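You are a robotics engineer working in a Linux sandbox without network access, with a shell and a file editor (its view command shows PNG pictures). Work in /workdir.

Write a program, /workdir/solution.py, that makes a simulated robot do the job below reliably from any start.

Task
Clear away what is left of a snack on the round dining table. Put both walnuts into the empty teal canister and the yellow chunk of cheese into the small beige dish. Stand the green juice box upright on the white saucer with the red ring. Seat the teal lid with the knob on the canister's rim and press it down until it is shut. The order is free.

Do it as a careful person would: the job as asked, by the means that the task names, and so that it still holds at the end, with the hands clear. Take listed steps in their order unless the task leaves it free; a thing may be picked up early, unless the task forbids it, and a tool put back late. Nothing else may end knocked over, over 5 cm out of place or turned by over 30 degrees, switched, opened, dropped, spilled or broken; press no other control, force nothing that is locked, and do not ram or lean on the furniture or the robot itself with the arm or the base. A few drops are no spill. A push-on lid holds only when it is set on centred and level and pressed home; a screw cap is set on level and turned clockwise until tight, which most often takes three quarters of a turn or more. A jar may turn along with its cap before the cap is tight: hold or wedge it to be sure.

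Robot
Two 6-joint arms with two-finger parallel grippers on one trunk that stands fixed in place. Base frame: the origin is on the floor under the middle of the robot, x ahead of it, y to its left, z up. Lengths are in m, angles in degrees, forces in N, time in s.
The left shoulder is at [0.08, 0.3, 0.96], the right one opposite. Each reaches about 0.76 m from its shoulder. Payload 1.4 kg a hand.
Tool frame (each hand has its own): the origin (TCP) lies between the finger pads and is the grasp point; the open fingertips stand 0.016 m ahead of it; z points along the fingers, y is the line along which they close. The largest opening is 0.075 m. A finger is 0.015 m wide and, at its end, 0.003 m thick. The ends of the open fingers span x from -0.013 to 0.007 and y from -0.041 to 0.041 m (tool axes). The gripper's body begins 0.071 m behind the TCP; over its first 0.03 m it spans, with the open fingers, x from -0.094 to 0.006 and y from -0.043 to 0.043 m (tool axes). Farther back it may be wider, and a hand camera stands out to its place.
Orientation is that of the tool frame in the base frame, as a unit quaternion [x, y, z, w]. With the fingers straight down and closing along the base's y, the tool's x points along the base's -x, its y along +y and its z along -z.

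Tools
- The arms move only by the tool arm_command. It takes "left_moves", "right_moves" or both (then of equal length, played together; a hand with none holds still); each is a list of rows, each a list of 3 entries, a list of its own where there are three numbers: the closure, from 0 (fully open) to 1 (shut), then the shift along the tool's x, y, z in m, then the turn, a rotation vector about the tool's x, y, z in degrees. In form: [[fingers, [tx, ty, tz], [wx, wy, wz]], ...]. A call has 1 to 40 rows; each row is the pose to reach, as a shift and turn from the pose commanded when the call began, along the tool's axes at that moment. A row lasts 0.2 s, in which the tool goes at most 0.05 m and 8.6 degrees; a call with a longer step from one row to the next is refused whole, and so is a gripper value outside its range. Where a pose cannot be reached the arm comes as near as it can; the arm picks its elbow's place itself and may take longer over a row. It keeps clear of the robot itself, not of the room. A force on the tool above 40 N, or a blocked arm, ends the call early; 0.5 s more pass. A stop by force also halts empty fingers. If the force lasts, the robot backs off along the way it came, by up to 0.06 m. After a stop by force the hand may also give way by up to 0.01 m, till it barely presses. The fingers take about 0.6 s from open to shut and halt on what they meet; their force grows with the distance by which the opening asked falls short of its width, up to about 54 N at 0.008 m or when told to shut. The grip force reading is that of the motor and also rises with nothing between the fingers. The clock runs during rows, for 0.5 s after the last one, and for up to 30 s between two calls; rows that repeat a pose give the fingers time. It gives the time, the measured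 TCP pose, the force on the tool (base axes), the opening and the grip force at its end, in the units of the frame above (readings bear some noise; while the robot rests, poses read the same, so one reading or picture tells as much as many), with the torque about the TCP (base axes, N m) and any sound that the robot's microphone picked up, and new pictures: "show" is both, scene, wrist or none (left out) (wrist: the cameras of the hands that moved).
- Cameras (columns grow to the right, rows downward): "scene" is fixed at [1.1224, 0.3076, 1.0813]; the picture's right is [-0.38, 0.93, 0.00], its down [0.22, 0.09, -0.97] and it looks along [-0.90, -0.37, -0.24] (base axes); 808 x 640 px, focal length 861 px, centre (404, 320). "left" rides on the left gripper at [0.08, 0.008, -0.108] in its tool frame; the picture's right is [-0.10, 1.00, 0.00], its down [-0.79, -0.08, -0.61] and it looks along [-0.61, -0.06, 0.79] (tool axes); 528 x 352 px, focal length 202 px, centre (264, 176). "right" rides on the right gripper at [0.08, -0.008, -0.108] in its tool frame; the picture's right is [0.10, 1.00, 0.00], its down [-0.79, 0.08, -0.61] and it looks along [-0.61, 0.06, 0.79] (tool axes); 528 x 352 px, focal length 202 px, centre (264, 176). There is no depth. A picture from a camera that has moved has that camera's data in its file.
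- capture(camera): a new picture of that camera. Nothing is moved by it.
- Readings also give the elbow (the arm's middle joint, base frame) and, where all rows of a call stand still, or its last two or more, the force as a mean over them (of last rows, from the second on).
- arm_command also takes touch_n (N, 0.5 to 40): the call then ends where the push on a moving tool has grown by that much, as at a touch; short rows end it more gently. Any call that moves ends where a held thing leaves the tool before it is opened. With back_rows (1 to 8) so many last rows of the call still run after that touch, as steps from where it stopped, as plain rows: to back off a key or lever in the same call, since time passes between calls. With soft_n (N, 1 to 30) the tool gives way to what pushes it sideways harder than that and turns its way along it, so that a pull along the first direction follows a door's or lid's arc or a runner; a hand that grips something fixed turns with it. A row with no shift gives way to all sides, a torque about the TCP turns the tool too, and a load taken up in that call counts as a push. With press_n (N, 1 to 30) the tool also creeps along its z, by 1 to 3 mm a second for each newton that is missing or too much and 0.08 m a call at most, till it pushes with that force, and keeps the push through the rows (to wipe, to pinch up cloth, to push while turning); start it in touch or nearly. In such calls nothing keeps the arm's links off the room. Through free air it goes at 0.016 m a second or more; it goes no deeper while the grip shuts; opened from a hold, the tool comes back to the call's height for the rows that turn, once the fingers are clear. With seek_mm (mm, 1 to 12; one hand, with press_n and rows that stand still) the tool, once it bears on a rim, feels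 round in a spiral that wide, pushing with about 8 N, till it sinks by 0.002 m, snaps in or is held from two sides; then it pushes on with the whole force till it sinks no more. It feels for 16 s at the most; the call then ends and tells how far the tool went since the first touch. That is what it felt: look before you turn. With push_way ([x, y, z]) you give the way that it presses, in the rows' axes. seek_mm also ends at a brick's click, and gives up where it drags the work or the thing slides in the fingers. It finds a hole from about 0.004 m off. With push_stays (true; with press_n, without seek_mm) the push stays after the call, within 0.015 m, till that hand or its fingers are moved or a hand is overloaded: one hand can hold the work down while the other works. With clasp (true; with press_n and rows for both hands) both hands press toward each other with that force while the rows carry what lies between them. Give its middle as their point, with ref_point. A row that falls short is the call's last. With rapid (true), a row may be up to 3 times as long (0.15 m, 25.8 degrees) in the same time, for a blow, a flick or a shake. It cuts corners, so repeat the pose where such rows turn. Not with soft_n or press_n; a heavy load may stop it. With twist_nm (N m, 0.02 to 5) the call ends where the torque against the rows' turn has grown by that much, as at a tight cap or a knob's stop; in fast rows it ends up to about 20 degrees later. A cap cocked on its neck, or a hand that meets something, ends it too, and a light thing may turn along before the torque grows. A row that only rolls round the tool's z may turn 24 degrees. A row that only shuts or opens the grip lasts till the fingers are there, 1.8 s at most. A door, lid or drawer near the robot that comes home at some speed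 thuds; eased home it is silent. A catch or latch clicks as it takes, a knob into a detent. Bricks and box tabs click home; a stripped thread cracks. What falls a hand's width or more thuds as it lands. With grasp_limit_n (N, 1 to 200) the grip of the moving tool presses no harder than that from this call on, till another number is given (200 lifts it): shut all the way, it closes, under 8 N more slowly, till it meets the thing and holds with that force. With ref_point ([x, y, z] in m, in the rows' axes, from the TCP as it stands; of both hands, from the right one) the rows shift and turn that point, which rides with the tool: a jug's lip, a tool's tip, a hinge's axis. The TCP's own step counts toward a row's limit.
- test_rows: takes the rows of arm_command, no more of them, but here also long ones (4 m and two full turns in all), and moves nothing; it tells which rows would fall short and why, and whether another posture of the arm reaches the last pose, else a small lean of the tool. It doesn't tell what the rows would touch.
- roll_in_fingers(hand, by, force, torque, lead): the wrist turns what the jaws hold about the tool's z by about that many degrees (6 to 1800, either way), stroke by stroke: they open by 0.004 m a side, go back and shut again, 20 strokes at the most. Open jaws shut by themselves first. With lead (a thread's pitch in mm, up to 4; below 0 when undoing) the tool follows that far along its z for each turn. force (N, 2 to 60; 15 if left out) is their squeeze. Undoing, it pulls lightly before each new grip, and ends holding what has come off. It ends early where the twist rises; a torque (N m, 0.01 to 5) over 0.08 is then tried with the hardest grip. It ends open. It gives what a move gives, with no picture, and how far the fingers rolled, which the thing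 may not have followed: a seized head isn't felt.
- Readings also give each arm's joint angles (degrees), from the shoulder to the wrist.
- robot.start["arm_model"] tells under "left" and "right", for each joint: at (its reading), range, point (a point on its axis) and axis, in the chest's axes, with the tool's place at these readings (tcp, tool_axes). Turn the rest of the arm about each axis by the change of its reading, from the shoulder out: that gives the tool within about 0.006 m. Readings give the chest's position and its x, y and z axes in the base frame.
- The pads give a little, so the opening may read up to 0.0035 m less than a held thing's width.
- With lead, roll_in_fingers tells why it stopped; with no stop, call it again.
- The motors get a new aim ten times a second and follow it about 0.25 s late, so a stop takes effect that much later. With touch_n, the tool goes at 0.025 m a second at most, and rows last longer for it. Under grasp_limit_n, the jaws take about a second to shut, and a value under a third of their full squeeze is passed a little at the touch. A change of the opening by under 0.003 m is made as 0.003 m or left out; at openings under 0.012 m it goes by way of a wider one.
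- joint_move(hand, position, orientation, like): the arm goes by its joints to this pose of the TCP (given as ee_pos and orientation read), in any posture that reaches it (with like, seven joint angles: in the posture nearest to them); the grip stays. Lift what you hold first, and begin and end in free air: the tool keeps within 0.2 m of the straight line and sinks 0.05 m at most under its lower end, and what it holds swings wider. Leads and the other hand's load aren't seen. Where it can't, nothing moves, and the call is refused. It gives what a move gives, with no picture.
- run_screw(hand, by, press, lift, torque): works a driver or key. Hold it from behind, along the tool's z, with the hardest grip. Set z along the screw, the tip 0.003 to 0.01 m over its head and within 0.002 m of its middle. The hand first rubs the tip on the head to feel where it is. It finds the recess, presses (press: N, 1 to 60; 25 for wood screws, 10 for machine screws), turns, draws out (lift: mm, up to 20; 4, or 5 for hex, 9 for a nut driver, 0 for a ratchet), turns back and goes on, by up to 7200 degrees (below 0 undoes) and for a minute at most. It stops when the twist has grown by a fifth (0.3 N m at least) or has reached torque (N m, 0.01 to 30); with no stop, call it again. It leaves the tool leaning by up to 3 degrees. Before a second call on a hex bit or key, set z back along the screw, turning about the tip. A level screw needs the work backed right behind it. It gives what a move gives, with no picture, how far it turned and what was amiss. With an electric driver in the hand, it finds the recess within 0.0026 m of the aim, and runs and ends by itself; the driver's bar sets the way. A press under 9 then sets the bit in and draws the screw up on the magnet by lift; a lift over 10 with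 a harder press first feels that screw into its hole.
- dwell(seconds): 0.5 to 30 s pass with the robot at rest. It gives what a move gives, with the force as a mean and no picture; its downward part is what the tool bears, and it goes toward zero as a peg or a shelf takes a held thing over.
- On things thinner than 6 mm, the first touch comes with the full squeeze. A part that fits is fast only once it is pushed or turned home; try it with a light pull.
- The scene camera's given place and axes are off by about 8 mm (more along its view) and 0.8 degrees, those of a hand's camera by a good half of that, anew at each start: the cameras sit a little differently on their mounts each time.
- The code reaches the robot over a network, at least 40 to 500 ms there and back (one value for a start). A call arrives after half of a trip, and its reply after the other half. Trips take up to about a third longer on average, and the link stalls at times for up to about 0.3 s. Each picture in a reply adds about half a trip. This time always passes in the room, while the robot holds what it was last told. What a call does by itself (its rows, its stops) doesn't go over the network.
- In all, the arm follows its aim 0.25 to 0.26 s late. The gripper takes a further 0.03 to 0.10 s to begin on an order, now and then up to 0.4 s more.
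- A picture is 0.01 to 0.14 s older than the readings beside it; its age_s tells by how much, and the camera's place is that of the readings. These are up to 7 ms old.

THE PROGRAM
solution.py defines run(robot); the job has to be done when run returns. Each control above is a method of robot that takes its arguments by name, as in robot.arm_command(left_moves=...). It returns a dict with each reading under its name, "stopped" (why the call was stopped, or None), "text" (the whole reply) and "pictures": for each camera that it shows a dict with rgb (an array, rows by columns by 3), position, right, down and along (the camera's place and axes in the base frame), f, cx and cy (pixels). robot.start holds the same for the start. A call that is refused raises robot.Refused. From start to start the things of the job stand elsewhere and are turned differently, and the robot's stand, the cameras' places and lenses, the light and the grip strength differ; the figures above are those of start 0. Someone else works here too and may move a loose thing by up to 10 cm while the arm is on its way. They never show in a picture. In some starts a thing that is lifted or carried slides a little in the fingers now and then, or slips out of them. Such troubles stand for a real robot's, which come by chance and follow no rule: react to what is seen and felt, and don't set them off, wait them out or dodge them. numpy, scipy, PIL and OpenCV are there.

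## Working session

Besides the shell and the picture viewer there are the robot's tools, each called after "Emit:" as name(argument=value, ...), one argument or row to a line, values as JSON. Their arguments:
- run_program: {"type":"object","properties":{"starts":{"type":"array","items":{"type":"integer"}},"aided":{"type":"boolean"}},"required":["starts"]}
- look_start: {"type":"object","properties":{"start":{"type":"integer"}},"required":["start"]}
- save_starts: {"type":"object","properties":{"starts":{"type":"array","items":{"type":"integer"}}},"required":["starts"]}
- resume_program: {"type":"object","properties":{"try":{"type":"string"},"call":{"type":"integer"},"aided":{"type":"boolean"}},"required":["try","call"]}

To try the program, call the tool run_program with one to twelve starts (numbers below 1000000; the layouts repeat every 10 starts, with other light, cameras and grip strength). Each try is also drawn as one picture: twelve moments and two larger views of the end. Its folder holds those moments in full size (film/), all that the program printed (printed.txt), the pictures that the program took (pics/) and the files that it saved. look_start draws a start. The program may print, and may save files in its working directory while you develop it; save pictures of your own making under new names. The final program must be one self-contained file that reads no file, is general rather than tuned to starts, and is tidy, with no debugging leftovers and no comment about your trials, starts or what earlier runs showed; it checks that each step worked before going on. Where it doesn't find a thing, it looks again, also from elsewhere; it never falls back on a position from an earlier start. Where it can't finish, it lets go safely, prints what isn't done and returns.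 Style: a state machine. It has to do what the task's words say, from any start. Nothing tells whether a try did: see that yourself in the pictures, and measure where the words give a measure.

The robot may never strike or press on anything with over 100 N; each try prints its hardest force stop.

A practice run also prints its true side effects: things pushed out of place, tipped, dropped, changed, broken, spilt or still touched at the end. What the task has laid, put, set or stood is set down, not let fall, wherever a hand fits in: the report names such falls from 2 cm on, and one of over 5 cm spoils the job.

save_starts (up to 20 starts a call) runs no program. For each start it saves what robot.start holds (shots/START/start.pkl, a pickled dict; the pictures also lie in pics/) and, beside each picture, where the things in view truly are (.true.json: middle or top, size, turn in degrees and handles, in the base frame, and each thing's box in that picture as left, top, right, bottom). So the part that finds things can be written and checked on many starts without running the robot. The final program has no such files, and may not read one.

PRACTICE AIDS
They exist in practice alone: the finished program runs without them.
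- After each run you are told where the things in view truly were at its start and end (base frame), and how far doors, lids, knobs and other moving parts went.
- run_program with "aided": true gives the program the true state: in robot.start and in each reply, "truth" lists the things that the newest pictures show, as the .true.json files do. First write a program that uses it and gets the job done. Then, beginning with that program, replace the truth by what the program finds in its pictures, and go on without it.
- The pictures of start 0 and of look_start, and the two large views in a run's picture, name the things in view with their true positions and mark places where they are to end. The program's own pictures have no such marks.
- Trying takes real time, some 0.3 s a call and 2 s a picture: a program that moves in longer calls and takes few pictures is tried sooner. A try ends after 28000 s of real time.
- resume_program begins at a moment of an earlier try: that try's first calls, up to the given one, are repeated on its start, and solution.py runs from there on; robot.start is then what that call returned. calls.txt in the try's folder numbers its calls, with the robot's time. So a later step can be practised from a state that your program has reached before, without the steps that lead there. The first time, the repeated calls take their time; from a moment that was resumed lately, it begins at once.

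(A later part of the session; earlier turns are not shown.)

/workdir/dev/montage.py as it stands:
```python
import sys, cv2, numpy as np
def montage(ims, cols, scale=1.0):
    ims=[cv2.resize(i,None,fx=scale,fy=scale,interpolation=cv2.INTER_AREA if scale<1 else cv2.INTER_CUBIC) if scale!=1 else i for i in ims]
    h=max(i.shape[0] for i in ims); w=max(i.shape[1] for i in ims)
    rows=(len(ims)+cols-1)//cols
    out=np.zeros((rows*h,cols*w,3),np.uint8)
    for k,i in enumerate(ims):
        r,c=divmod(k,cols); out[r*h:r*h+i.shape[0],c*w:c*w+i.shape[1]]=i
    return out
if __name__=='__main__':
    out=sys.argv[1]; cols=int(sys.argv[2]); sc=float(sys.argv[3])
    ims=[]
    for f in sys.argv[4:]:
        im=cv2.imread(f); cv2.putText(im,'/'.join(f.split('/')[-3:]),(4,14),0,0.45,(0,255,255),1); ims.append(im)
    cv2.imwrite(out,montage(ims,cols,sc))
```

View /workdir/dev/m2.png

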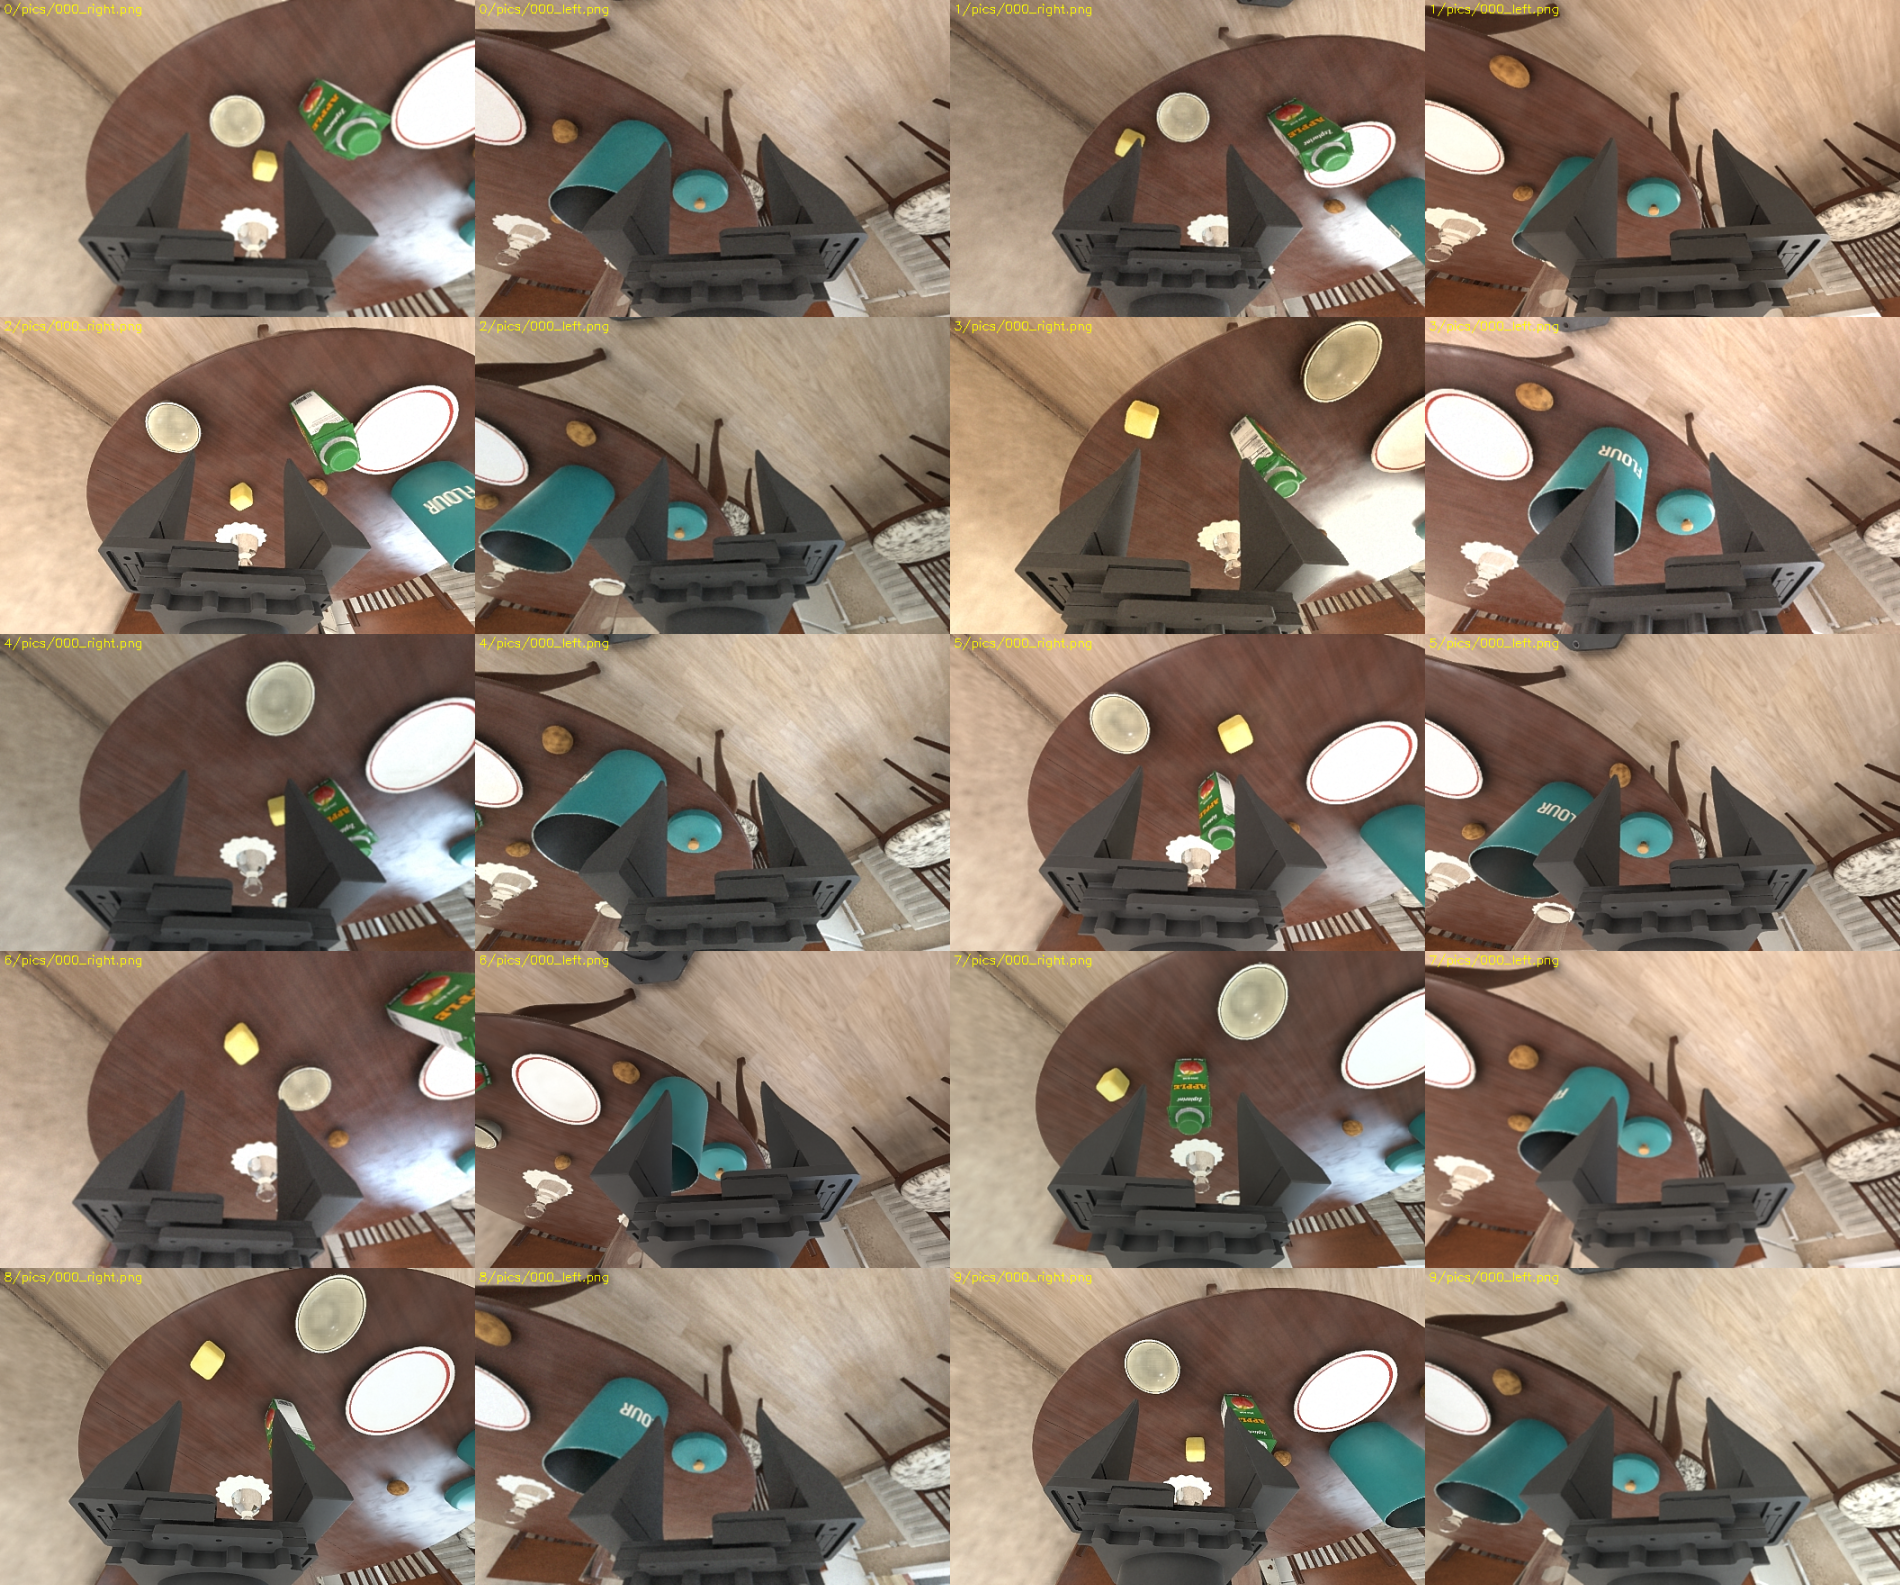

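View /workdir/dev/m1.png

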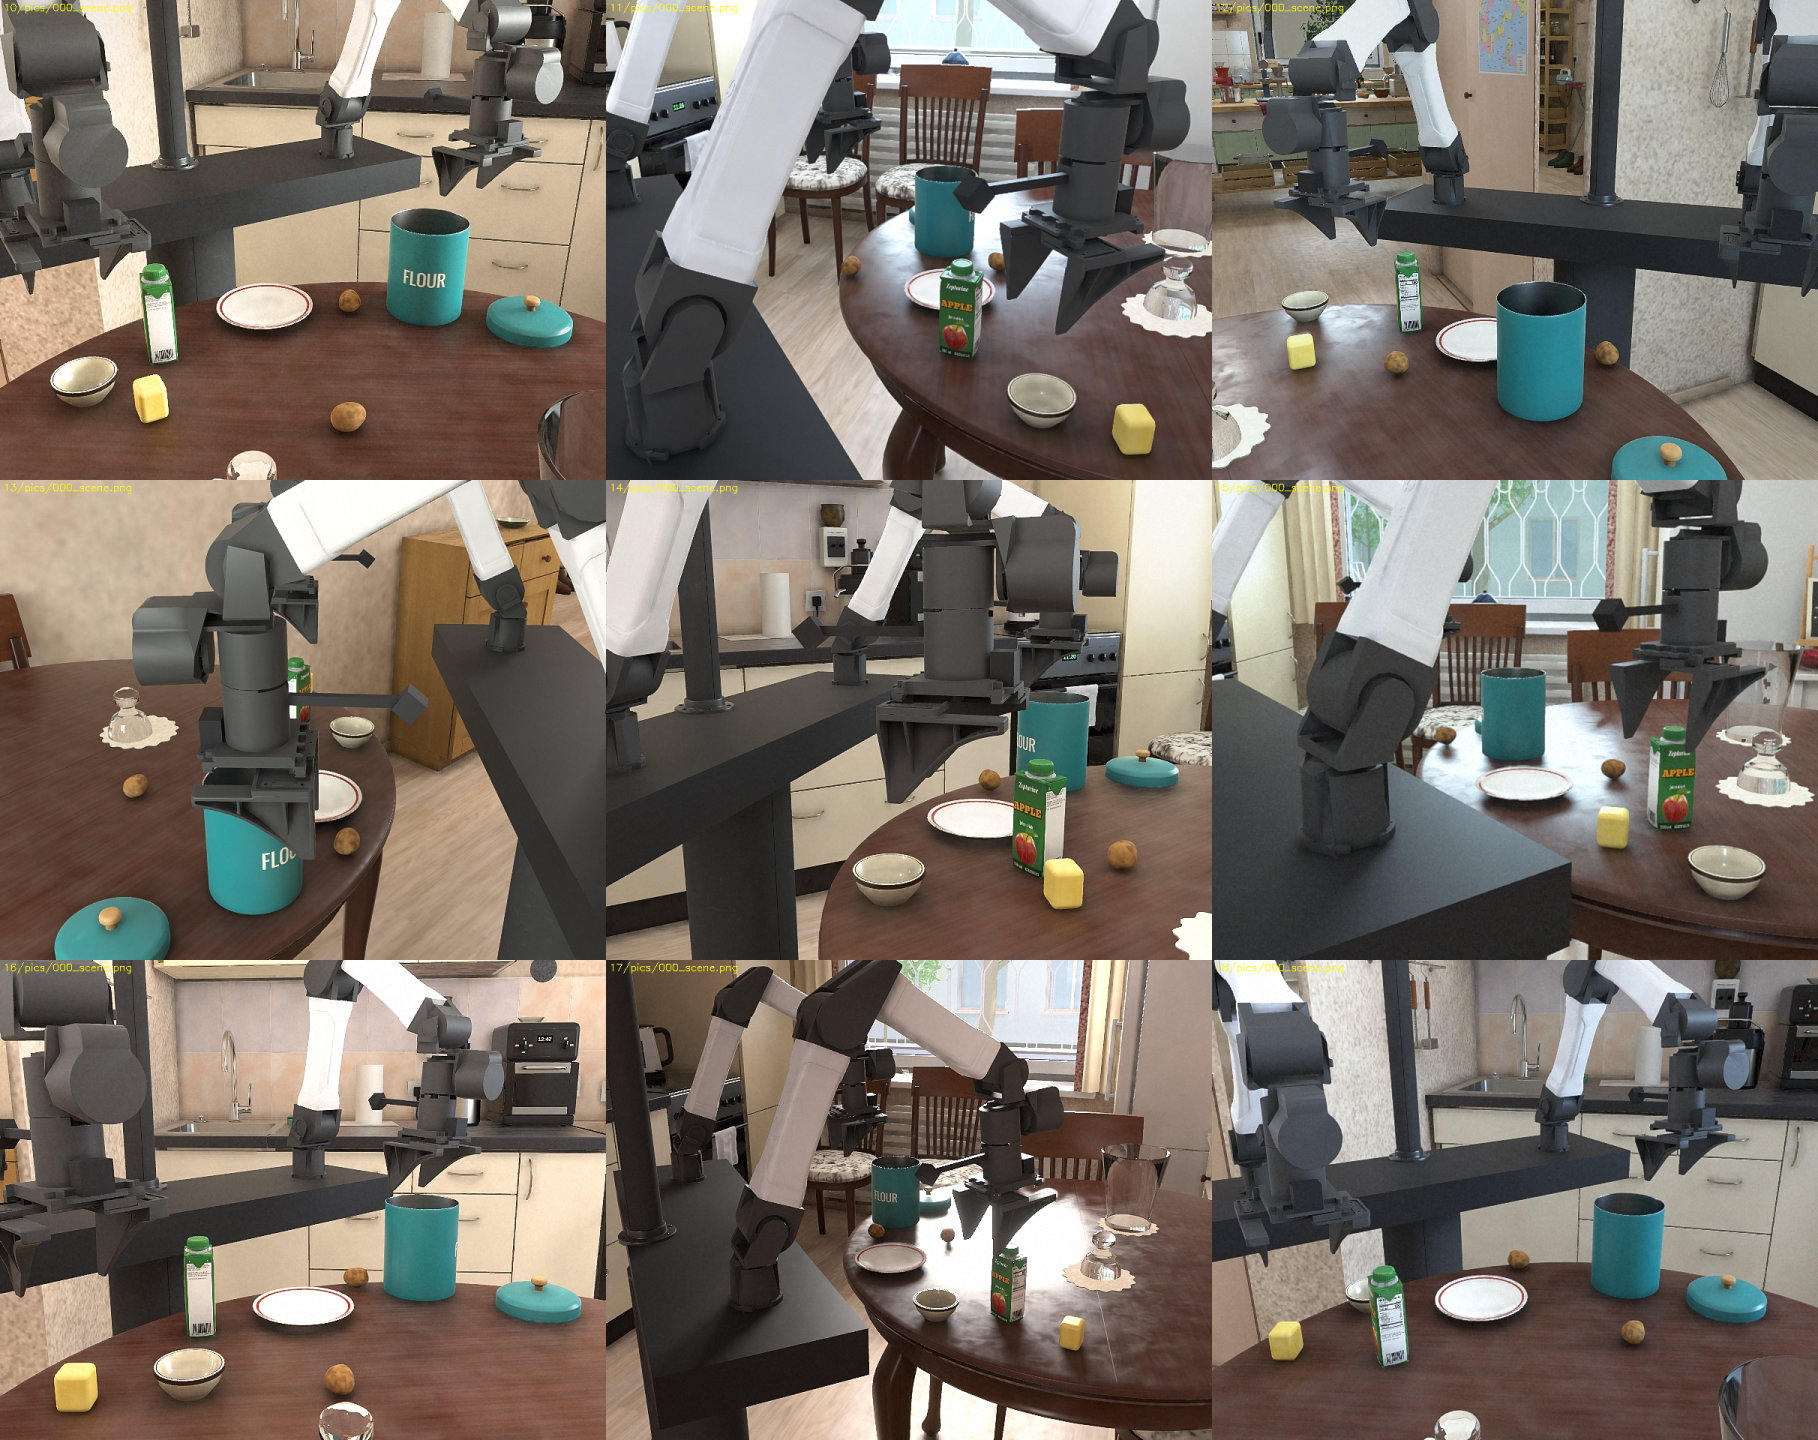

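```bash
cd /workdir; python3 - <<'EOF'
import json,pickle,numpy as np
from scipy.spatial.transform import Rotation as R
np.set_printoptions(precision=4,suppress=True,linewidth=200)
for s in range(20):
    st=pickle.load(open(f'shots/{s}/start.pkl','rb'))
    for h in ['left','right']:
        p=np.array(st[h+'_ee_pos']); Rt=R.from_quat(st[h+'_orientation']).as_matrix()
        c=st['pictures'][h]
        print(s,h[0],Rt.T@(c['position']-p),Rt.T@c['right'],Rt.T@c['along'],c['f'],c['cx'],c['cy'],c['rgb'].shape, st[h+'_joint angles'] if h+'_joint angles' in st else '')
print(st.keys())
EOF
python3 - <<'EOF'
import cv2,sys
sys.path.insert(0,'/workdir/dev')
from montage import montage
def crop(s,b,k): 
    im=cv2.imread(f'/workdir/shots/{s}/pics/000_scene.png')[b[1]:b[3],b[0]:b[2]]
    return cv2.resize(im,None,fx=k,fy=k,interpolation=cv2.INTER_CUBIC)
cv2.imwrite('/workdir/dev/m1.png',montage([crop(14,(220,100,620,450),2),crop(13,(0,330,400,640),2),crop(0,(0,60,400,410),2),crop(7,(380,100,780,450),2)],2))
EOF
```

```text
0 l [ 0.0801  0.0084 -0.1079] [-0.097   0.9953  0.0024] [-0.6086 -0.0612  0.7911] 201.7 264.0 176.0 (352, 528, 3) [0.2, 26.7, 0.0, 93.2, 60.1, 90.4, -0.3]
0 r [ 0.0799 -0.0077 -0.1079] [0.1    0.995  0.0008] [-0.6075  0.0604  0.7919] 201.7 264.0 176.0 (352, 528, 3) [0.3, 26.8, 0.0, 93.2, 59.5, 90.3, -0.2]
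1 l [ 0.079  0.008 -0.108] [-0.0963  0.9954 -0.0003] [-0.6096 -0.0588  0.7905] 201.7 264.0 176.0 (352, 528, 3) [-0.3, 26.7, 0.0, 93.2, 60.1, 89.5, -0.4]
1 r [ 0.0795 -0.0075 -0.1073] [ 0.0991  0.9952 -0.0005] [-0.6101  0.0611  0.79  ] 201.7 264.0 176.0 (352, 528, 3) [0.3, 26.8, 0.0, 93.3, 59.7, 90.3, -0.3]
2 l [ 0.079   0.0079 -0.1079] [-0.0979  0.9951  0.0005] [-0.6073 -0.0601  0.7922] 201.7 264.0 176.0 (352, 528, 3) [0.3, 26.6, 0.0, 93.3, 59.8, 90.3, -0.3]
2 r [ 0.0796 -0.0076 -0.1077] [0.0986 0.9951 0.0005] [-0.6086  0.06    0.7912] 201.7 264.0 176.0 (352, 528, 3) [0.0, 26.7, 0.0, 93.3, 59.9, 89.7, -0.3]
3 l [ 0.0796  0.0074 -0.1079] [-0.0971  0.9952  0.0017] [-0.6085 -0.0606  0.7912] 201.7 264.0 176.0 (352, 528, 3) [0.2, 26.7, 0.0, 93.2, 59.8, 90.4, -0.3]
3 r [ 0.0799 -0.0079 -0.1079] [0.0964 0.9953 0.0005] [-0.6092  0.0586  0.7909] 201.7 264.0 176.0 (352, 528, 3) [0.3, 26.8, 0.0, 93.2, 59.8, 89.7, -0.3]
4 l [ 0.0804  0.0072 -0.1078] [-0.0984  0.9951 -0.    ] [-0.6084 -0.0602  0.7914] 201.7 264.0 176.0 (352, 528, 3) [-0.2, 26.7, 0.0, 93.2, 59.9, 90.3, -0.3]
4 r [ 0.0799 -0.008  -0.1076] [0.0965 0.9953 0.0001] [-0.6096  0.0591  0.7904] 201.7 264.0 176.0 (352, 528, 3) [0.3, 26.8, 0.0, 93.3, 59.9, 90.4, -0.3]
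5 l [ 0.0801  0.0085 -0.1077] [-0.0978  0.9952  0.0007] [-0.6102 -0.0605  0.79  ] 201.7 264.0 176.0 (352, 528, 3) [0.3, 26.8, 0.0, 93.3, 59.6, 89.6, -0.2]
5 r [ 0.0805 -0.0082 -0.1078] [0.0996 0.995  0.0002] [-0.6087  0.0608  0.7912] 201.7 264.0 176.0 (352, 528, 3) [0.3, 26.8, 0.0, 93.3, 59.8, 90.3, -0.3]
6 l [ 0.0798  0.0072 -0.1081] [-0.0981  0.9951  0.0008] [-0.6094 -0.0607  0.7906] 201.7 264.0 176.0 (352, 528, 3) [0.3, 7.9, 0.0, 118.4, 53.3, 90.1, -0.3]
6 r [ 0.0796 -0.0079 -0.1077] [0.0973 0.9953 0.0013] [-0.6116  0.0587  0.789 ] 201.7 264.0 176.0 (352, 528, 3) [-0.3, 26.9, 0.0, 93.3, 59.9, 90.6, -0.3]
7 l [ 0.0795  0.0075 -0.1078] [-0.0983  0.9951  0.0005] [-0.6102 -0.0607  0.7899] 201.7 264.0 176.0 (352, 528, 3) [0.0, 26.4, 0.0, 92.3, 62.0, 89.5, -0.2]
7 r [ 0.0793 -0.0075 -0.108 ] [0.0955 0.9954 0.0008] [-0.609   0.0579  0.791 ] 201.7 264.0 176.0 (352, 528, 3) [-0.2, 26.7, 0.0, 92.5, 60.6, 90.4, -0.2]
8 l [ 0.0791  0.0083 -0.1079] [-0.099   0.9951  0.0017] [-0.6072 -0.0617  0.7921] 201.7 264.0 176.0 (352, 528, 3) [0.2, 26.5, 0.0, 92.6, 61.5, 89.6, -0.3]
8 r [ 0.0799 -0.0078 -0.1078] [0.0986 0.9951 0.0013] [-0.6092  0.0593  0.7909] 201.7 264.0 176.0 (352, 528, 3) [0.3, 26.8, 0.0, 93.2, 59.5, 90.4, -0.3]
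9 l [ 0.0801  0.0069 -0.1079] [-0.0973  0.9953 -0.0013] [-0.6085 -0.0584  0.7914] 201.7 264.0 176.0 (352, 528, 3) [-0.3, 26.8, 0.0, 93.3, 59.6, 89.8, -0.4]
9 r [ 0.0794 -0.0082 -0.108 ] [ 0.0987  0.9951 -0.0018] [-0.6091  0.0619  0.7907] 201.7 264.0 176.0 (352, 528, 3) [-0.3, 26.8, 0.0, 93.3, 59.8, 90.3, -0.3]
10 l [ 0.0795  0.0071 -0.1076] [-0.098   0.9952 -0.0012] [-0.6104 -0.0591  0.7899] 201.7 264.0 176.0 (352, 528, 3) [-0.3, 26.8, 0.0, 93.2, 60.1, 90.4, -0.3]
10 r [ 0.0798 -0.0075 -0.108 ] [0.0985 0.9951 0.0004] [-0.6115  0.0603  0.7889] 201.7 264.0 176.0 (352, 528, 3) [0.3, 26.8, 0.0, 93.2, 59.4, 90.3, -0.2]
11 l [ 0.0804  0.0076 -0.108 ] [-0.0989  0.9952 -0.0002] [-0.6096 -0.0605  0.7904] 201.7 264.0 176.0 (352, 528, 3) [-0.3, 26.6, 0.0, 93.3, 60.0, 89.3, -0.4]
11 r [ 0.0798 -0.0082 -0.1079] [0.0951 0.9955 0.0009] [-0.6095  0.0575  0.7907] 201.7 264.0 176.0 (352, 528, 3) [-0.3, 26.8, 0.0, 93.3, 59.7, 90.0, -0.3]
12 l [ 0.0787  0.008  -0.107 ] [-0.0975  0.9952  0.0012] [-0.6087 -0.0605  0.7912] 201.7 264.0 176.0 (352, 528, 3) [0.2, 26.7, 0.0, 93.3, 59.8, 90.3, -0.3]
12 r [ 0.0797 -0.0076 -0.108 ] [ 0.0974  0.9952 -0.0002] [-0.6104  0.0599  0.7898] 201.7 264.0 176.0 (352, 528, 3) [-0.3, 26.8, 0.0, 93.3, 59.9, 90.3, -0.3]
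13 l [ 0.0802  0.0083 -0.1079] [-0.0975  0.9953 -0.0014] [-0.6085 -0.0585  0.7914] 201.7 264.0 176.0 (352, 528, 3) [-0.3, 26.7, 0.0, 93.2, 59.8, 89.7, -0.3]
13 r [ 0.0801 -0.0081 -0.1077] [ 0.0972  0.9953 -0.003 ] [-0.6092  0.0618  0.7907] 201.7 264.0 176.0 (352, 528, 3) [-0.3, 26.9, 0.0, 93.3, 59.8, 90.4, -0.3]
14 l [ 0.0804  0.0083 -0.1081] [-0.0967  0.9953  0.0015] [-0.6077 -0.0602  0.792 ] 201.7 264.0 176.0 (352, 528, 3) [-0.2, 26.7, 0.0, 93.2, 59.9, 90.3, -0.3]
14 r [ 0.0801 -0.0083 -0.1079] [ 0.0978  0.9952 -0.0008] [-0.6093  0.0605  0.7905] 201.7 264.0 176.0 (352, 528, 3) [0.3, 26.8, 0.0, 93.3, 59.9, 90.4, -0.3]
15 l [ 0.0801  0.007  -0.1076] [-0.0953  0.9955  0.0012] [-0.6102 -0.0594  0.79  ] 201.7 264.0 176.0 (352, 528, 3) [0.0, 26.7, 0.0, 93.3, 59.6, 89.6, -0.2]
15 r [ 0.0765 -0.0078 -0.1039] [0.0983 0.9953 0.0005] [-0.6084  0.0596  0.7914] 201.7 264.0 176.0 (352, 528, 3) [0.3, 26.8, 0.0, 93.3, 59.8, 90.3, -0.3]
16 l [ 0.0804  0.0088 -0.1078] [-0.0975  0.9952  0.0007] [-0.6102 -0.0604  0.79  ] 201.7 264.0 176.0 (352, 528, 3) [-0.2, 7.9, 0.0, 118.3, 53.3, 90.0, -0.3]
16 r [ 0.08   -0.0081 -0.1079] [ 0.0982  0.9951 -0.0004] [-0.6093  0.0604  0.7905] 201.7 264.0 176.0 (352, 528, 3) [-0.2, 26.9, 0.0, 93.3, 60.0, 90.3, -0.2]
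17 l [ 0.08    0.0086 -0.1081] [-0.0982  0.9952  0.0009] [-0.6082 -0.0608  0.7914] 201.7 264.0 176.0 (352, 528, 3) [-0.3, 26.3, 0.0, 92.4, 62.0, 90.2, -0.2]
17 r [ 0.0802 -0.008  -0.108 ] [0.0969 0.9953 0.    ] [-0.6095  0.0593  0.7906] 201.7 264.0 176.0 (352, 528, 3) [-0.3, 26.9, 0.0, 92.6, 60.6, 90.5, -0.2]
18 l [ 0.079   0.0076 -0.1078] [-0.0962  0.9954 -0.0007] [-0.6091 -0.0583  0.791 ] 201.7 264.0 176.0 (352, 528, 3) [-0.2, 26.4, 0.0, 92.3, 61.5, 90.0, -0.3]
18 r [ 0.08   -0.0074 -0.1076] [0.0971 0.9952 0.0008] [-0.61    0.0589  0.7902] 201.7 264.0 176.0 (352, 528, 3) [-0.2, 26.8, 0.0, 93.2, 59.5, 90.4, -0.3]
19 l [ 0.0807  0.0083 -0.108 ] [-0.0998  0.995   0.0002] [-0.6087 -0.0612  0.7911] 201.7 264.0 176.0 (352, 528, 3) [-0.3, 26.7, 0.0, 93.2, 59.7, 89.5, -0.4]
19 r [ 0.08   -0.0083 -0.1079] [ 0.0972  0.9952 -0.0013] [-0.6078  0.0605  0.7919] 201.7 264.0 176.0 (352, 528, 3) [0.3, 26.8, 0.0, 93.3, 59.8, 90.3, -0.3]
dict_keys(['stopped', 'text', 'time_s', 'left_ee_pos', 'left_orientation', 'left_force', 'left_wrist_torque', 'left_finger_gap', 'left_grasp_force', 'left_joint angles', 'left_elbow', 'right_ee_pos', 'right_orientation', 'right_force', 'right_wrist_torque', 'right_finger_gap', 'right_grasp_force', 'right_joint angles', 'right_elbow', 'chest position', 'chest axes', 'pictures', 'arm_model'])
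```

View /workdir/dev/m1.png

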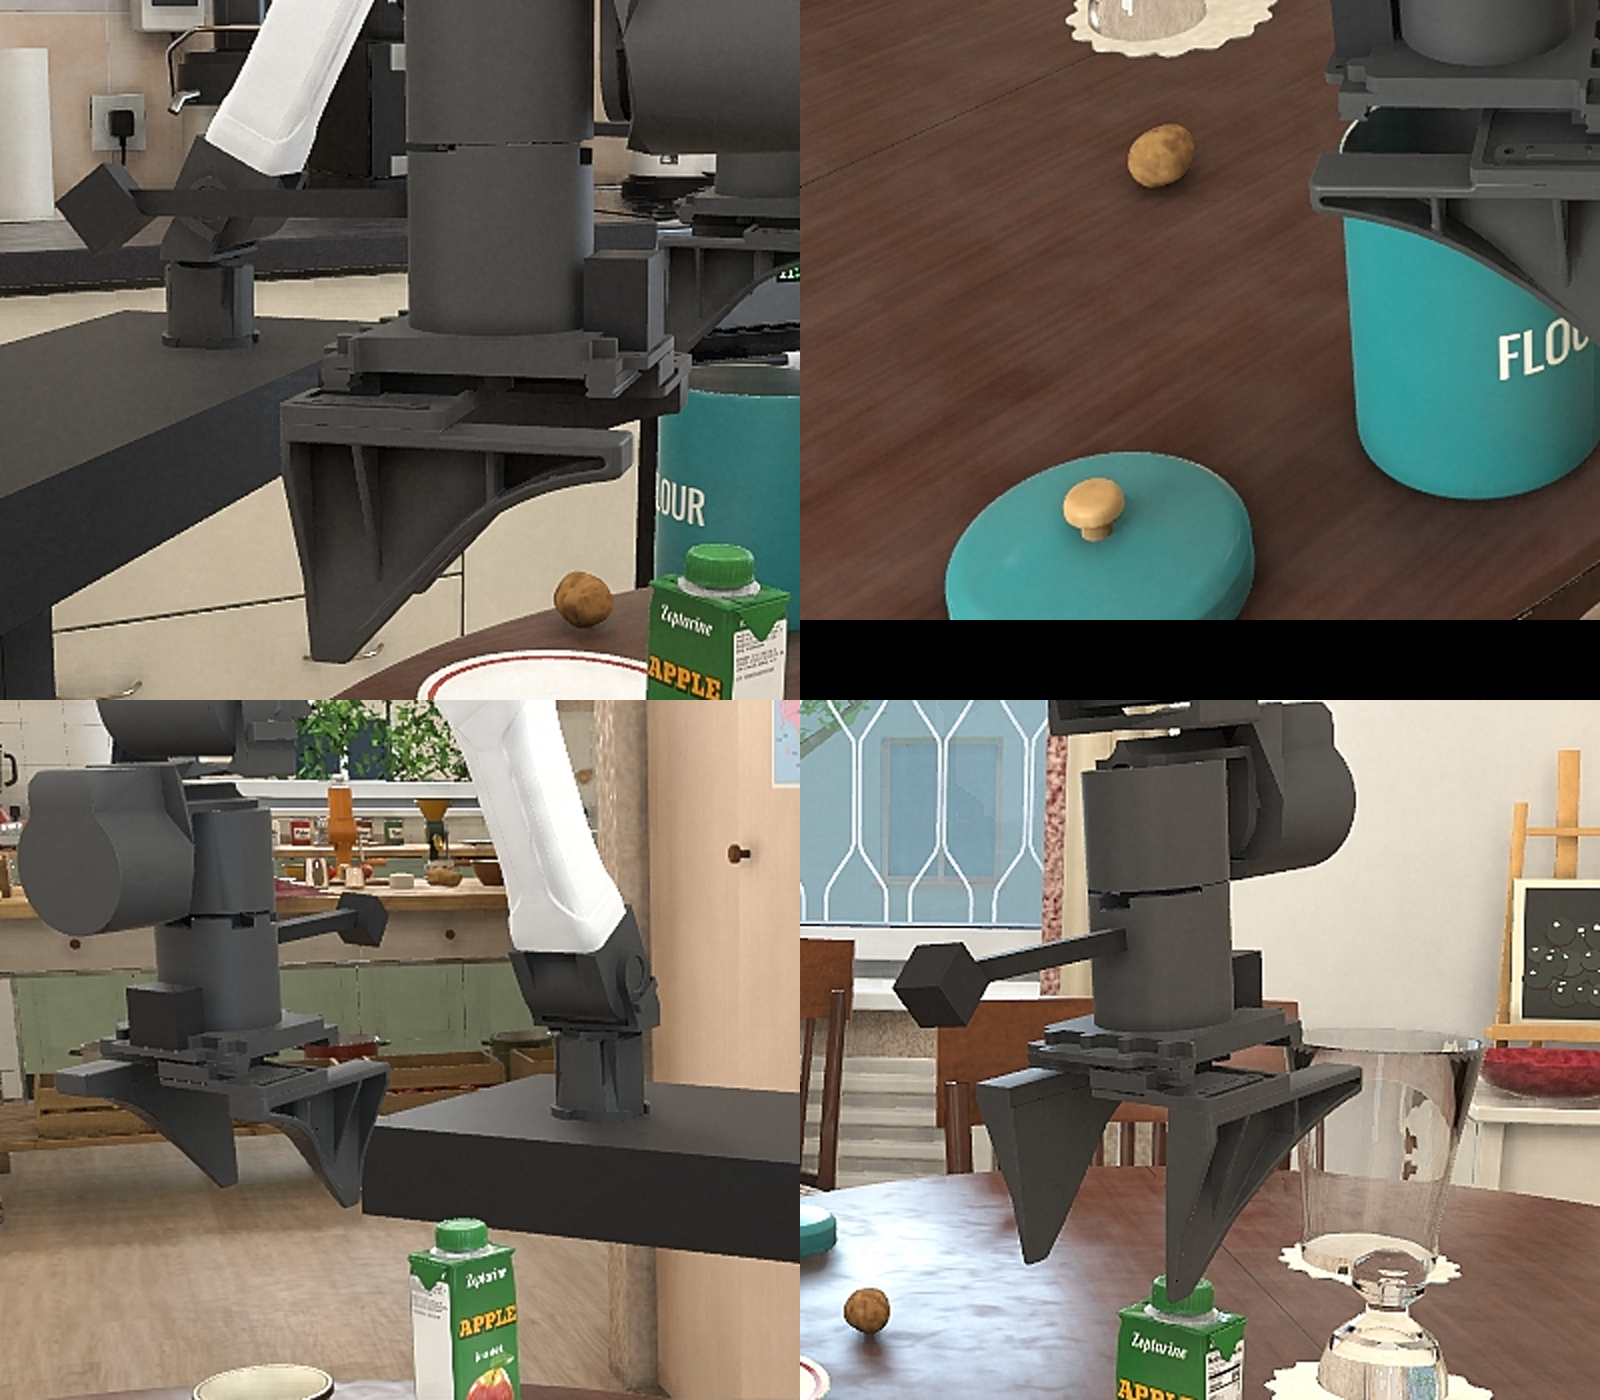

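```bash
cd /workdir; cat > dev/kin.py <<'EOF'
import numpy as np
from scipy.spatial.transform import Rotation as Rot

def rotv(v):
    v=np.asarray(v,float); a=np.linalg.norm(v)
    if a<1e-12: return np.eye(3)
    k=v/a; K=np.array([[0,-k[2],k[1]],[k[2],0,-k[0]],[-k[1],k[0],0]])
    return np.eye(3)+np.sin(a)*K+(1-np.cos(a))*K@K
def logv(R): return Rot.from_matrix(R).as_rotvec()
DOWN=np.diag([-1.,1.,-1.])
def tool_R(yaw,tilt,roll=0.):
    return rotv([0,0,np.radians(yaw)])@rotv([0,-np.radians(tilt),0])@DOWN@rotv([0,0,np.radians(roll)])
J=[0,1,3,4,5,6]
class Kin:
    def __init__(s,start,hand):
        m=start['arm_model'][hand]; c=np.array(start['chest position'])
        s.at=np.radians(np.array(m['at'])[J]); s.rng=np.radians(np.array(m['range'])[J])
        s.pt=np.array(m['point'])[J]+c; s.ax=np.array(m['axis'])[J]; s.ax/=np.linalg.norm(s.ax,axis=1)[:,None]
        s.tcp=np.array(m['tcp'])+c; s.R0=Rot.from_matrix(np.array(m['tool_axes']).T).as_matrix()
    def fk(s,q):
        R=np.eye(3); t=np.zeros(3); P=[];A=[]
        for i in range(6):
            P.append(R@s.pt[i]+t); A.append(R@s.ax[i])
            Ri=rotv(s.ax[i]*(q[i]-s.at[i])); t=t+R@(s.pt[i]-Ri@s.pt[i]); R=R@Ri
        return R@s.tcp+t,R@s.R0,np.array(P),np.array(A)
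    def ik(s,p,R,q=None):
        q=s.at.copy() if q is None else q.copy()
        for it in range(60):
            p0,R0,P,A=s.fk(q); e=np.r_[p-p0,0.2*logv(R@R0.T)]
            if np.linalg.norm(e)<1e-5: break
            Jm=np.vstack([np.cross(A,p0-P).T,0.2*A.T])
            d=np.linalg.solve(Jm.T@Jm+1e-4*np.eye(6),Jm.T@e); d*=min(1,0.4/np.abs(d).max())
            q=np.clip(q+d,s.rng[:,0],s.rng[:,1])
        return q,np.linalg.norm(e)
EOF
cat > dev/explore1.py <<'EOF'
import pickle
def run(robot):
    rng=np.random.default_rng(1); log=[robot.start]
    for hand,sg in (('left',1),('right',-1)):
        k=Kin(robot.start,hand)
        g={hand+'_moves':[[0,[0,0,-0.04*i],[0,0,0]] for i in (1,2)]}
        r=robot.arm_command(**g); print(r['text'])
        n=0
        while n<22:
            p=np.array([rng.uniform(0.28,0.58),sg*rng.uniform(-0.05,0.36),rng.uniform(0.95,1.03)])
            yaw=np.degrees(np.arctan2(p[1]-sg*0.3,p[0]-0.06))+rng.uniform(-50,50)-sg*10
            R=tool_R(yaw,rng.uniform(-5,35))
            q,e=k.ik(p,R)
            if e>1e-3 or np.min(np.minimum(q-k.rng[:,0],k.rng[:,1]-q))<0.1: continue
            try: r=robot.joint_move(hand=hand,position=p.tolist(),orientation=Rot.from_matrix(R).as_quat().tolist(),like=np.insert(np.degrees(q),2,0).tolist())
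            except robot.Refused as ex: print('refused',ex); continue
            c=robot.capture(camera=hand)
            if n==0: print(r['text']); print(c['text']); print(c.keys())
            c['cmd']=(hand,p,R,q); c['move']=r; log.append(c); n+=1
        R=tool_R(sg*40,0)
        robot.joint_move(hand=hand,position=[0.28,sg*0.48,1.0],orientation=Rot.from_matrix(R).as_quat().tolist())
    log.append(robot.capture(camera='scene'))
    pickle.dump(log,open('log.pkl','wb'))
EOF
cat dev/kin.py dev/explore1.py > solution.py
python3 - <<'EOF'
import sys,pickle; sys.path.insert(0,'/workdir/dev')
from kin import *
st=pickle.load(open('/workdir/shots/0/start.pkl','rb')); k=Kin(st,'left')
print(k.fk(k.at)[:2])
for z in (0.76,0.85,0.92,0.97,1.02):
    out=[]
    for tilt in (0,10,20,30,40,50):
        rs=[r for r in np.arange(0.1,0.75,0.01) if (lambda q,e:e<1e-3 and np.min(np.minimum(q-k.rng[:,0],k.rng[:,1]-q))>0.07)(*k.ik(np.array([0.06+r,0.3,z]),tool_R(0,tilt)))]
        out.append((tilt,round(min(rs),2),round(max(rs),2)) if rs else None)
    print(z,[tuple(map(float,o)) if o else o for o in out])
EOF
```

```text
(array([0.3967, 0.3001, 0.8856]), array([[-9.99956814e-01,  9.25298685e-03, -8.67739021e-04],
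       [ 9.24668593e-03,  9.99932719e-01,  7.00406179e-03],
       [ 9.32489130e-04,  6.99573560e-03, -9.99975095e-01]]))
0.76 [(0.0, 0.1, 0.49), (10.0, 0.12, 0.53), (20.0, 0.16, 0.57), (30.0, 0.21, 0.61), (40.0, 0.25, 0.65), (50.0, 0.28, 0.69)]
0.85 [(0.0, 0.1, 0.47), (10.0, 0.1, 0.51), (20.0, 0.1, 0.56), (30.0, 0.1, 0.6), (40.0, 0.12, 0.64), (50.0, 0.25, 0.68)]
0.92 [(0.0, 0.1, 0.43), (10.0, 0.1, 0.49), (20.0, 0.1, 0.53), (30.0, 0.1, 0.58), (40.0, 0.1, 0.62), (50.0, 0.14, 0.67)]
0.97 [(0.0, 0.1, 0.37), (10.0, 0.1, 0.45), (20.0, 0.1, 0.51), (30.0, 0.1, 0.56), (40.0, 0.1, 0.6), (50.0, 0.1, 0.65)]
1.02 [None, (10.0, 0.13, 0.39), (20.0, 0.1, 0.47), (30.0, 0.1, 0.53), (40.0, 0.1, 0.58), (50.0, 0.1, 0.63)]
```

Emit:
run_program(
  starts=[0],
  aided=true,
)

```text
start 0: the program ran to its end; ended at 98 s after 93 calls; force stops 0; side effects: none; picture: runs/002_start0/film.png
truly, at the start (base frame, m): walnut middle [0.424, 0.069, 0.755], turned 145.0 degrees; canister middle [0.477, 0.161, 0.807], turned 44.0 degrees; walnut middle [0.631, -0.086, 0.754], turned -94.0 degrees; cheese chunk middle [0.496, -0.252, 0.76], turned -5.0 degrees; nut dish middle [0.426, -0.303, 0.755], turned -101.0 degrees; juice box middle [0.389, -0.199, 0.799], turned 165.0 degrees; saucer middle [0.367, -0.039, 0.749], turned 59.0 degrees; lid middle [0.389, -0.199, 0.856], turned 165.0 degrees; lid middle [0.593, 0.246, 0.762], turned -45.0 degrees; starched lace doily middle [0.688, -0.245, 0.741], turned -53.0 degrees; crystal paperweight middle [0.701, -0.235, 0.782], turned -52.0 degrees
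truly, at the end (base frame, m): walnut middle [0.424, 0.069, 0.755], turned 145.0 degrees; canister middle [0.477, 0.161, 0.807], turned 44.0 degrees; walnut middle [0.631, -0.086, 0.754], turned -94.0 degrees; cheese chunk middle [0.496, -0.252, 0.76], turned -5.0 degrees; nut dish middle [0.426, -0.303, 0.755], turned -101.0 degrees; juice box middle [0.389, -0.199, 0.799], turned 165.0 degrees; saucer middle [0.367, -0.039, 0.749], turned 59.0 degrees; lid middle [0.389, -0.199, 0.856], turned 165.0 degrees
joints allow a turn about the tool's z of: [120.0, -120.0]
chest position: [0.0001, 0.0, 0.9601]
chest axes: [[1.0, 0.0, 0.0], [0.0, 1.0, 0.0], [0.0, 0.0, 1.0]]
time_s: 2.4
left_ee_pos: [0.4333, 0.3389, 0.9638]
left_orientation: [-0.347, 0.936, 0.019, 0.064]
left_force: [4.6, 0.0, 2.5]
left_wrist_torque: [0.02, 0.06, -0.06]
left_finger_gap: 0.075
left_grasp_force: 0.0
left_joint angles: [-7.9, 24.9, 0.0, 76.9, 71.4, 93.8, 32.5]
left_elbow: [0.1899, 0.318, 1.1992]
right_ee_pos: [0.3996, -0.2991, 0.8846]
right_orientation: [-0.005, 1.0, -0.003, 0.005]
right_force: [-0.9, 0.6, -0.2]
right_wrist_torque: [0.0, 0.0, 0.02]
right_finger_gap: 0.075
right_grasp_force: 0.1
right_joint angles: [0.4, 26.8, 0.0, 93.2, 59.5, 90.3, -0.2]
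right_elbow: [0.1991, -0.299, 1.1961]
chest position: [0.0001, 0.0, 0.9601]
chest axes: [[1.0, 0.0, 0.0], [0.0, 1.0, 0.0], [0.0, 0.0, 1.0]]
taken
dict_keys(['stopped', 'text', 'taken', 'truth', 'pictures'])
time_s: 50.7
left_ee_pos: [0.2826, 0.4818, 0.9986]
left_orientation: [-0.34, 0.941, 0.0, 0.001]
left_force: [2.5, 1.7, 1.1]
left_wrist_torque: [-0.01, -0.06, 0.0]
left_finger_gap: 0.075
left_grasp_force: 0.1
left_joint angles: [-39.3, 13.1, 0.0, 85.7, 81.1, 89.9, 0.4]
left_elbow: [0.1218, 0.3501, 1.2169]
right_ee_pos: [0.3986, -0.2981, 0.9578]
right_orientation: [-0.006, 1.0, -0.003, -0.003]
right_force: [-2.2, -1.1, -4.3]
right_wrist_torque: [0.02, -0.08, 0.01]
right_finger_gap: 0.075
right_grasp_force: 0.0
right_joint angles: [0.5, 24.9, 0.0, 79.2, 76.2, 90.3, -0.1]
right_elbow: [0.1909, -0.2991, 1.1989]
right joints allow a turn about the tool's z of: [120.0, -120.0]
chest position: [0.0001, 0.0, 0.9601]
chest axes: [[1.0, 0.0, 0.0], [0.0, 1.0, 0.0], [0.0, 0.0, 1.0]]
time_s: 52.0
left_ee_pos: [0.2827, 0.4815, 0.9986]
left_orientation: [-0.34, 0.941, 0.0, 0.001]
left_force: [3.4, 3.0, 2.1]
left_wrist_torque: [0.01, -0.04, -0.01]
left_finger_gap: 0.075
left_grasp_force: 0.0
left_joint angles: [-39.3, 13.0, 0.0, 85.7, 81.1, 89.9, 0.4]
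left_elbow: [0.1218, 0.3501, 1.2169]
right_ee_pos: [0.3971, -0.3493, 0.9999]
right_orientation: [-0.178, 0.975, 0.023, 0.132]
right_force: [4.9, -1.3, 3.8]
right_wrist_torque: [0.0, 0.07, -0.06]
right_finger_gap: 0.075
right_grasp_force: 0.1
right_joint angles: [-8.4, 11.1, 0.0, 87.1, 68.3, 82.7, -28.2]
right_elbow: [0.1299, -0.31, 1.219]
chest position: [0.0001, 0.0, 0.9601]
chest axes: [[1.0, 0.0, 0.0], [0.0, 1.0, 0.0], [0.0, 0.0, 1.0]]
taken
dict_keys(['stopped', 'text', 'taken', 'truth', 'pictures'])
```

```bash
cd /workdir; ls . dev runs runs/*| head -60; ls runs/002_start0/pics | head; head -20 runs/002_start0/calls.txt
```

```text
.:
dev
pics
runs
shots
solution.py
start0

dev:
explore1.py
kin.py
m1.png
m2.png
montage.py

runs:
002_start0

runs/002_start0:
calls.txt
film
film.png
log.pkl
pics
printed.txt
solution.py
000_left.json
000_left.png
000_right.json
000_right.png
000_scene.json
000_scene.png
003_left.json
003_left.png
005_left.json
005_left.png
1 1.1 s arm_command
2 2.4 s joint_move
3 3.0 s capture
4 4.7 s joint_move
5 5.1 s capture
6 6.9 s joint_move
7 7.3 s capture
8 9.1 s joint_move
9 9.5 s capture
10 11.3 s joint_move
11 11.7 s capture
12 13.2 s joint_move
13 13.6 s capture
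14 15.3 s joint_move
15 15.7 s capture
16 17.6 s joint_move
17 18.0 s capture
18 19.6 s joint_move
19 19.9 s capture
20 21.4 s joint_move
```

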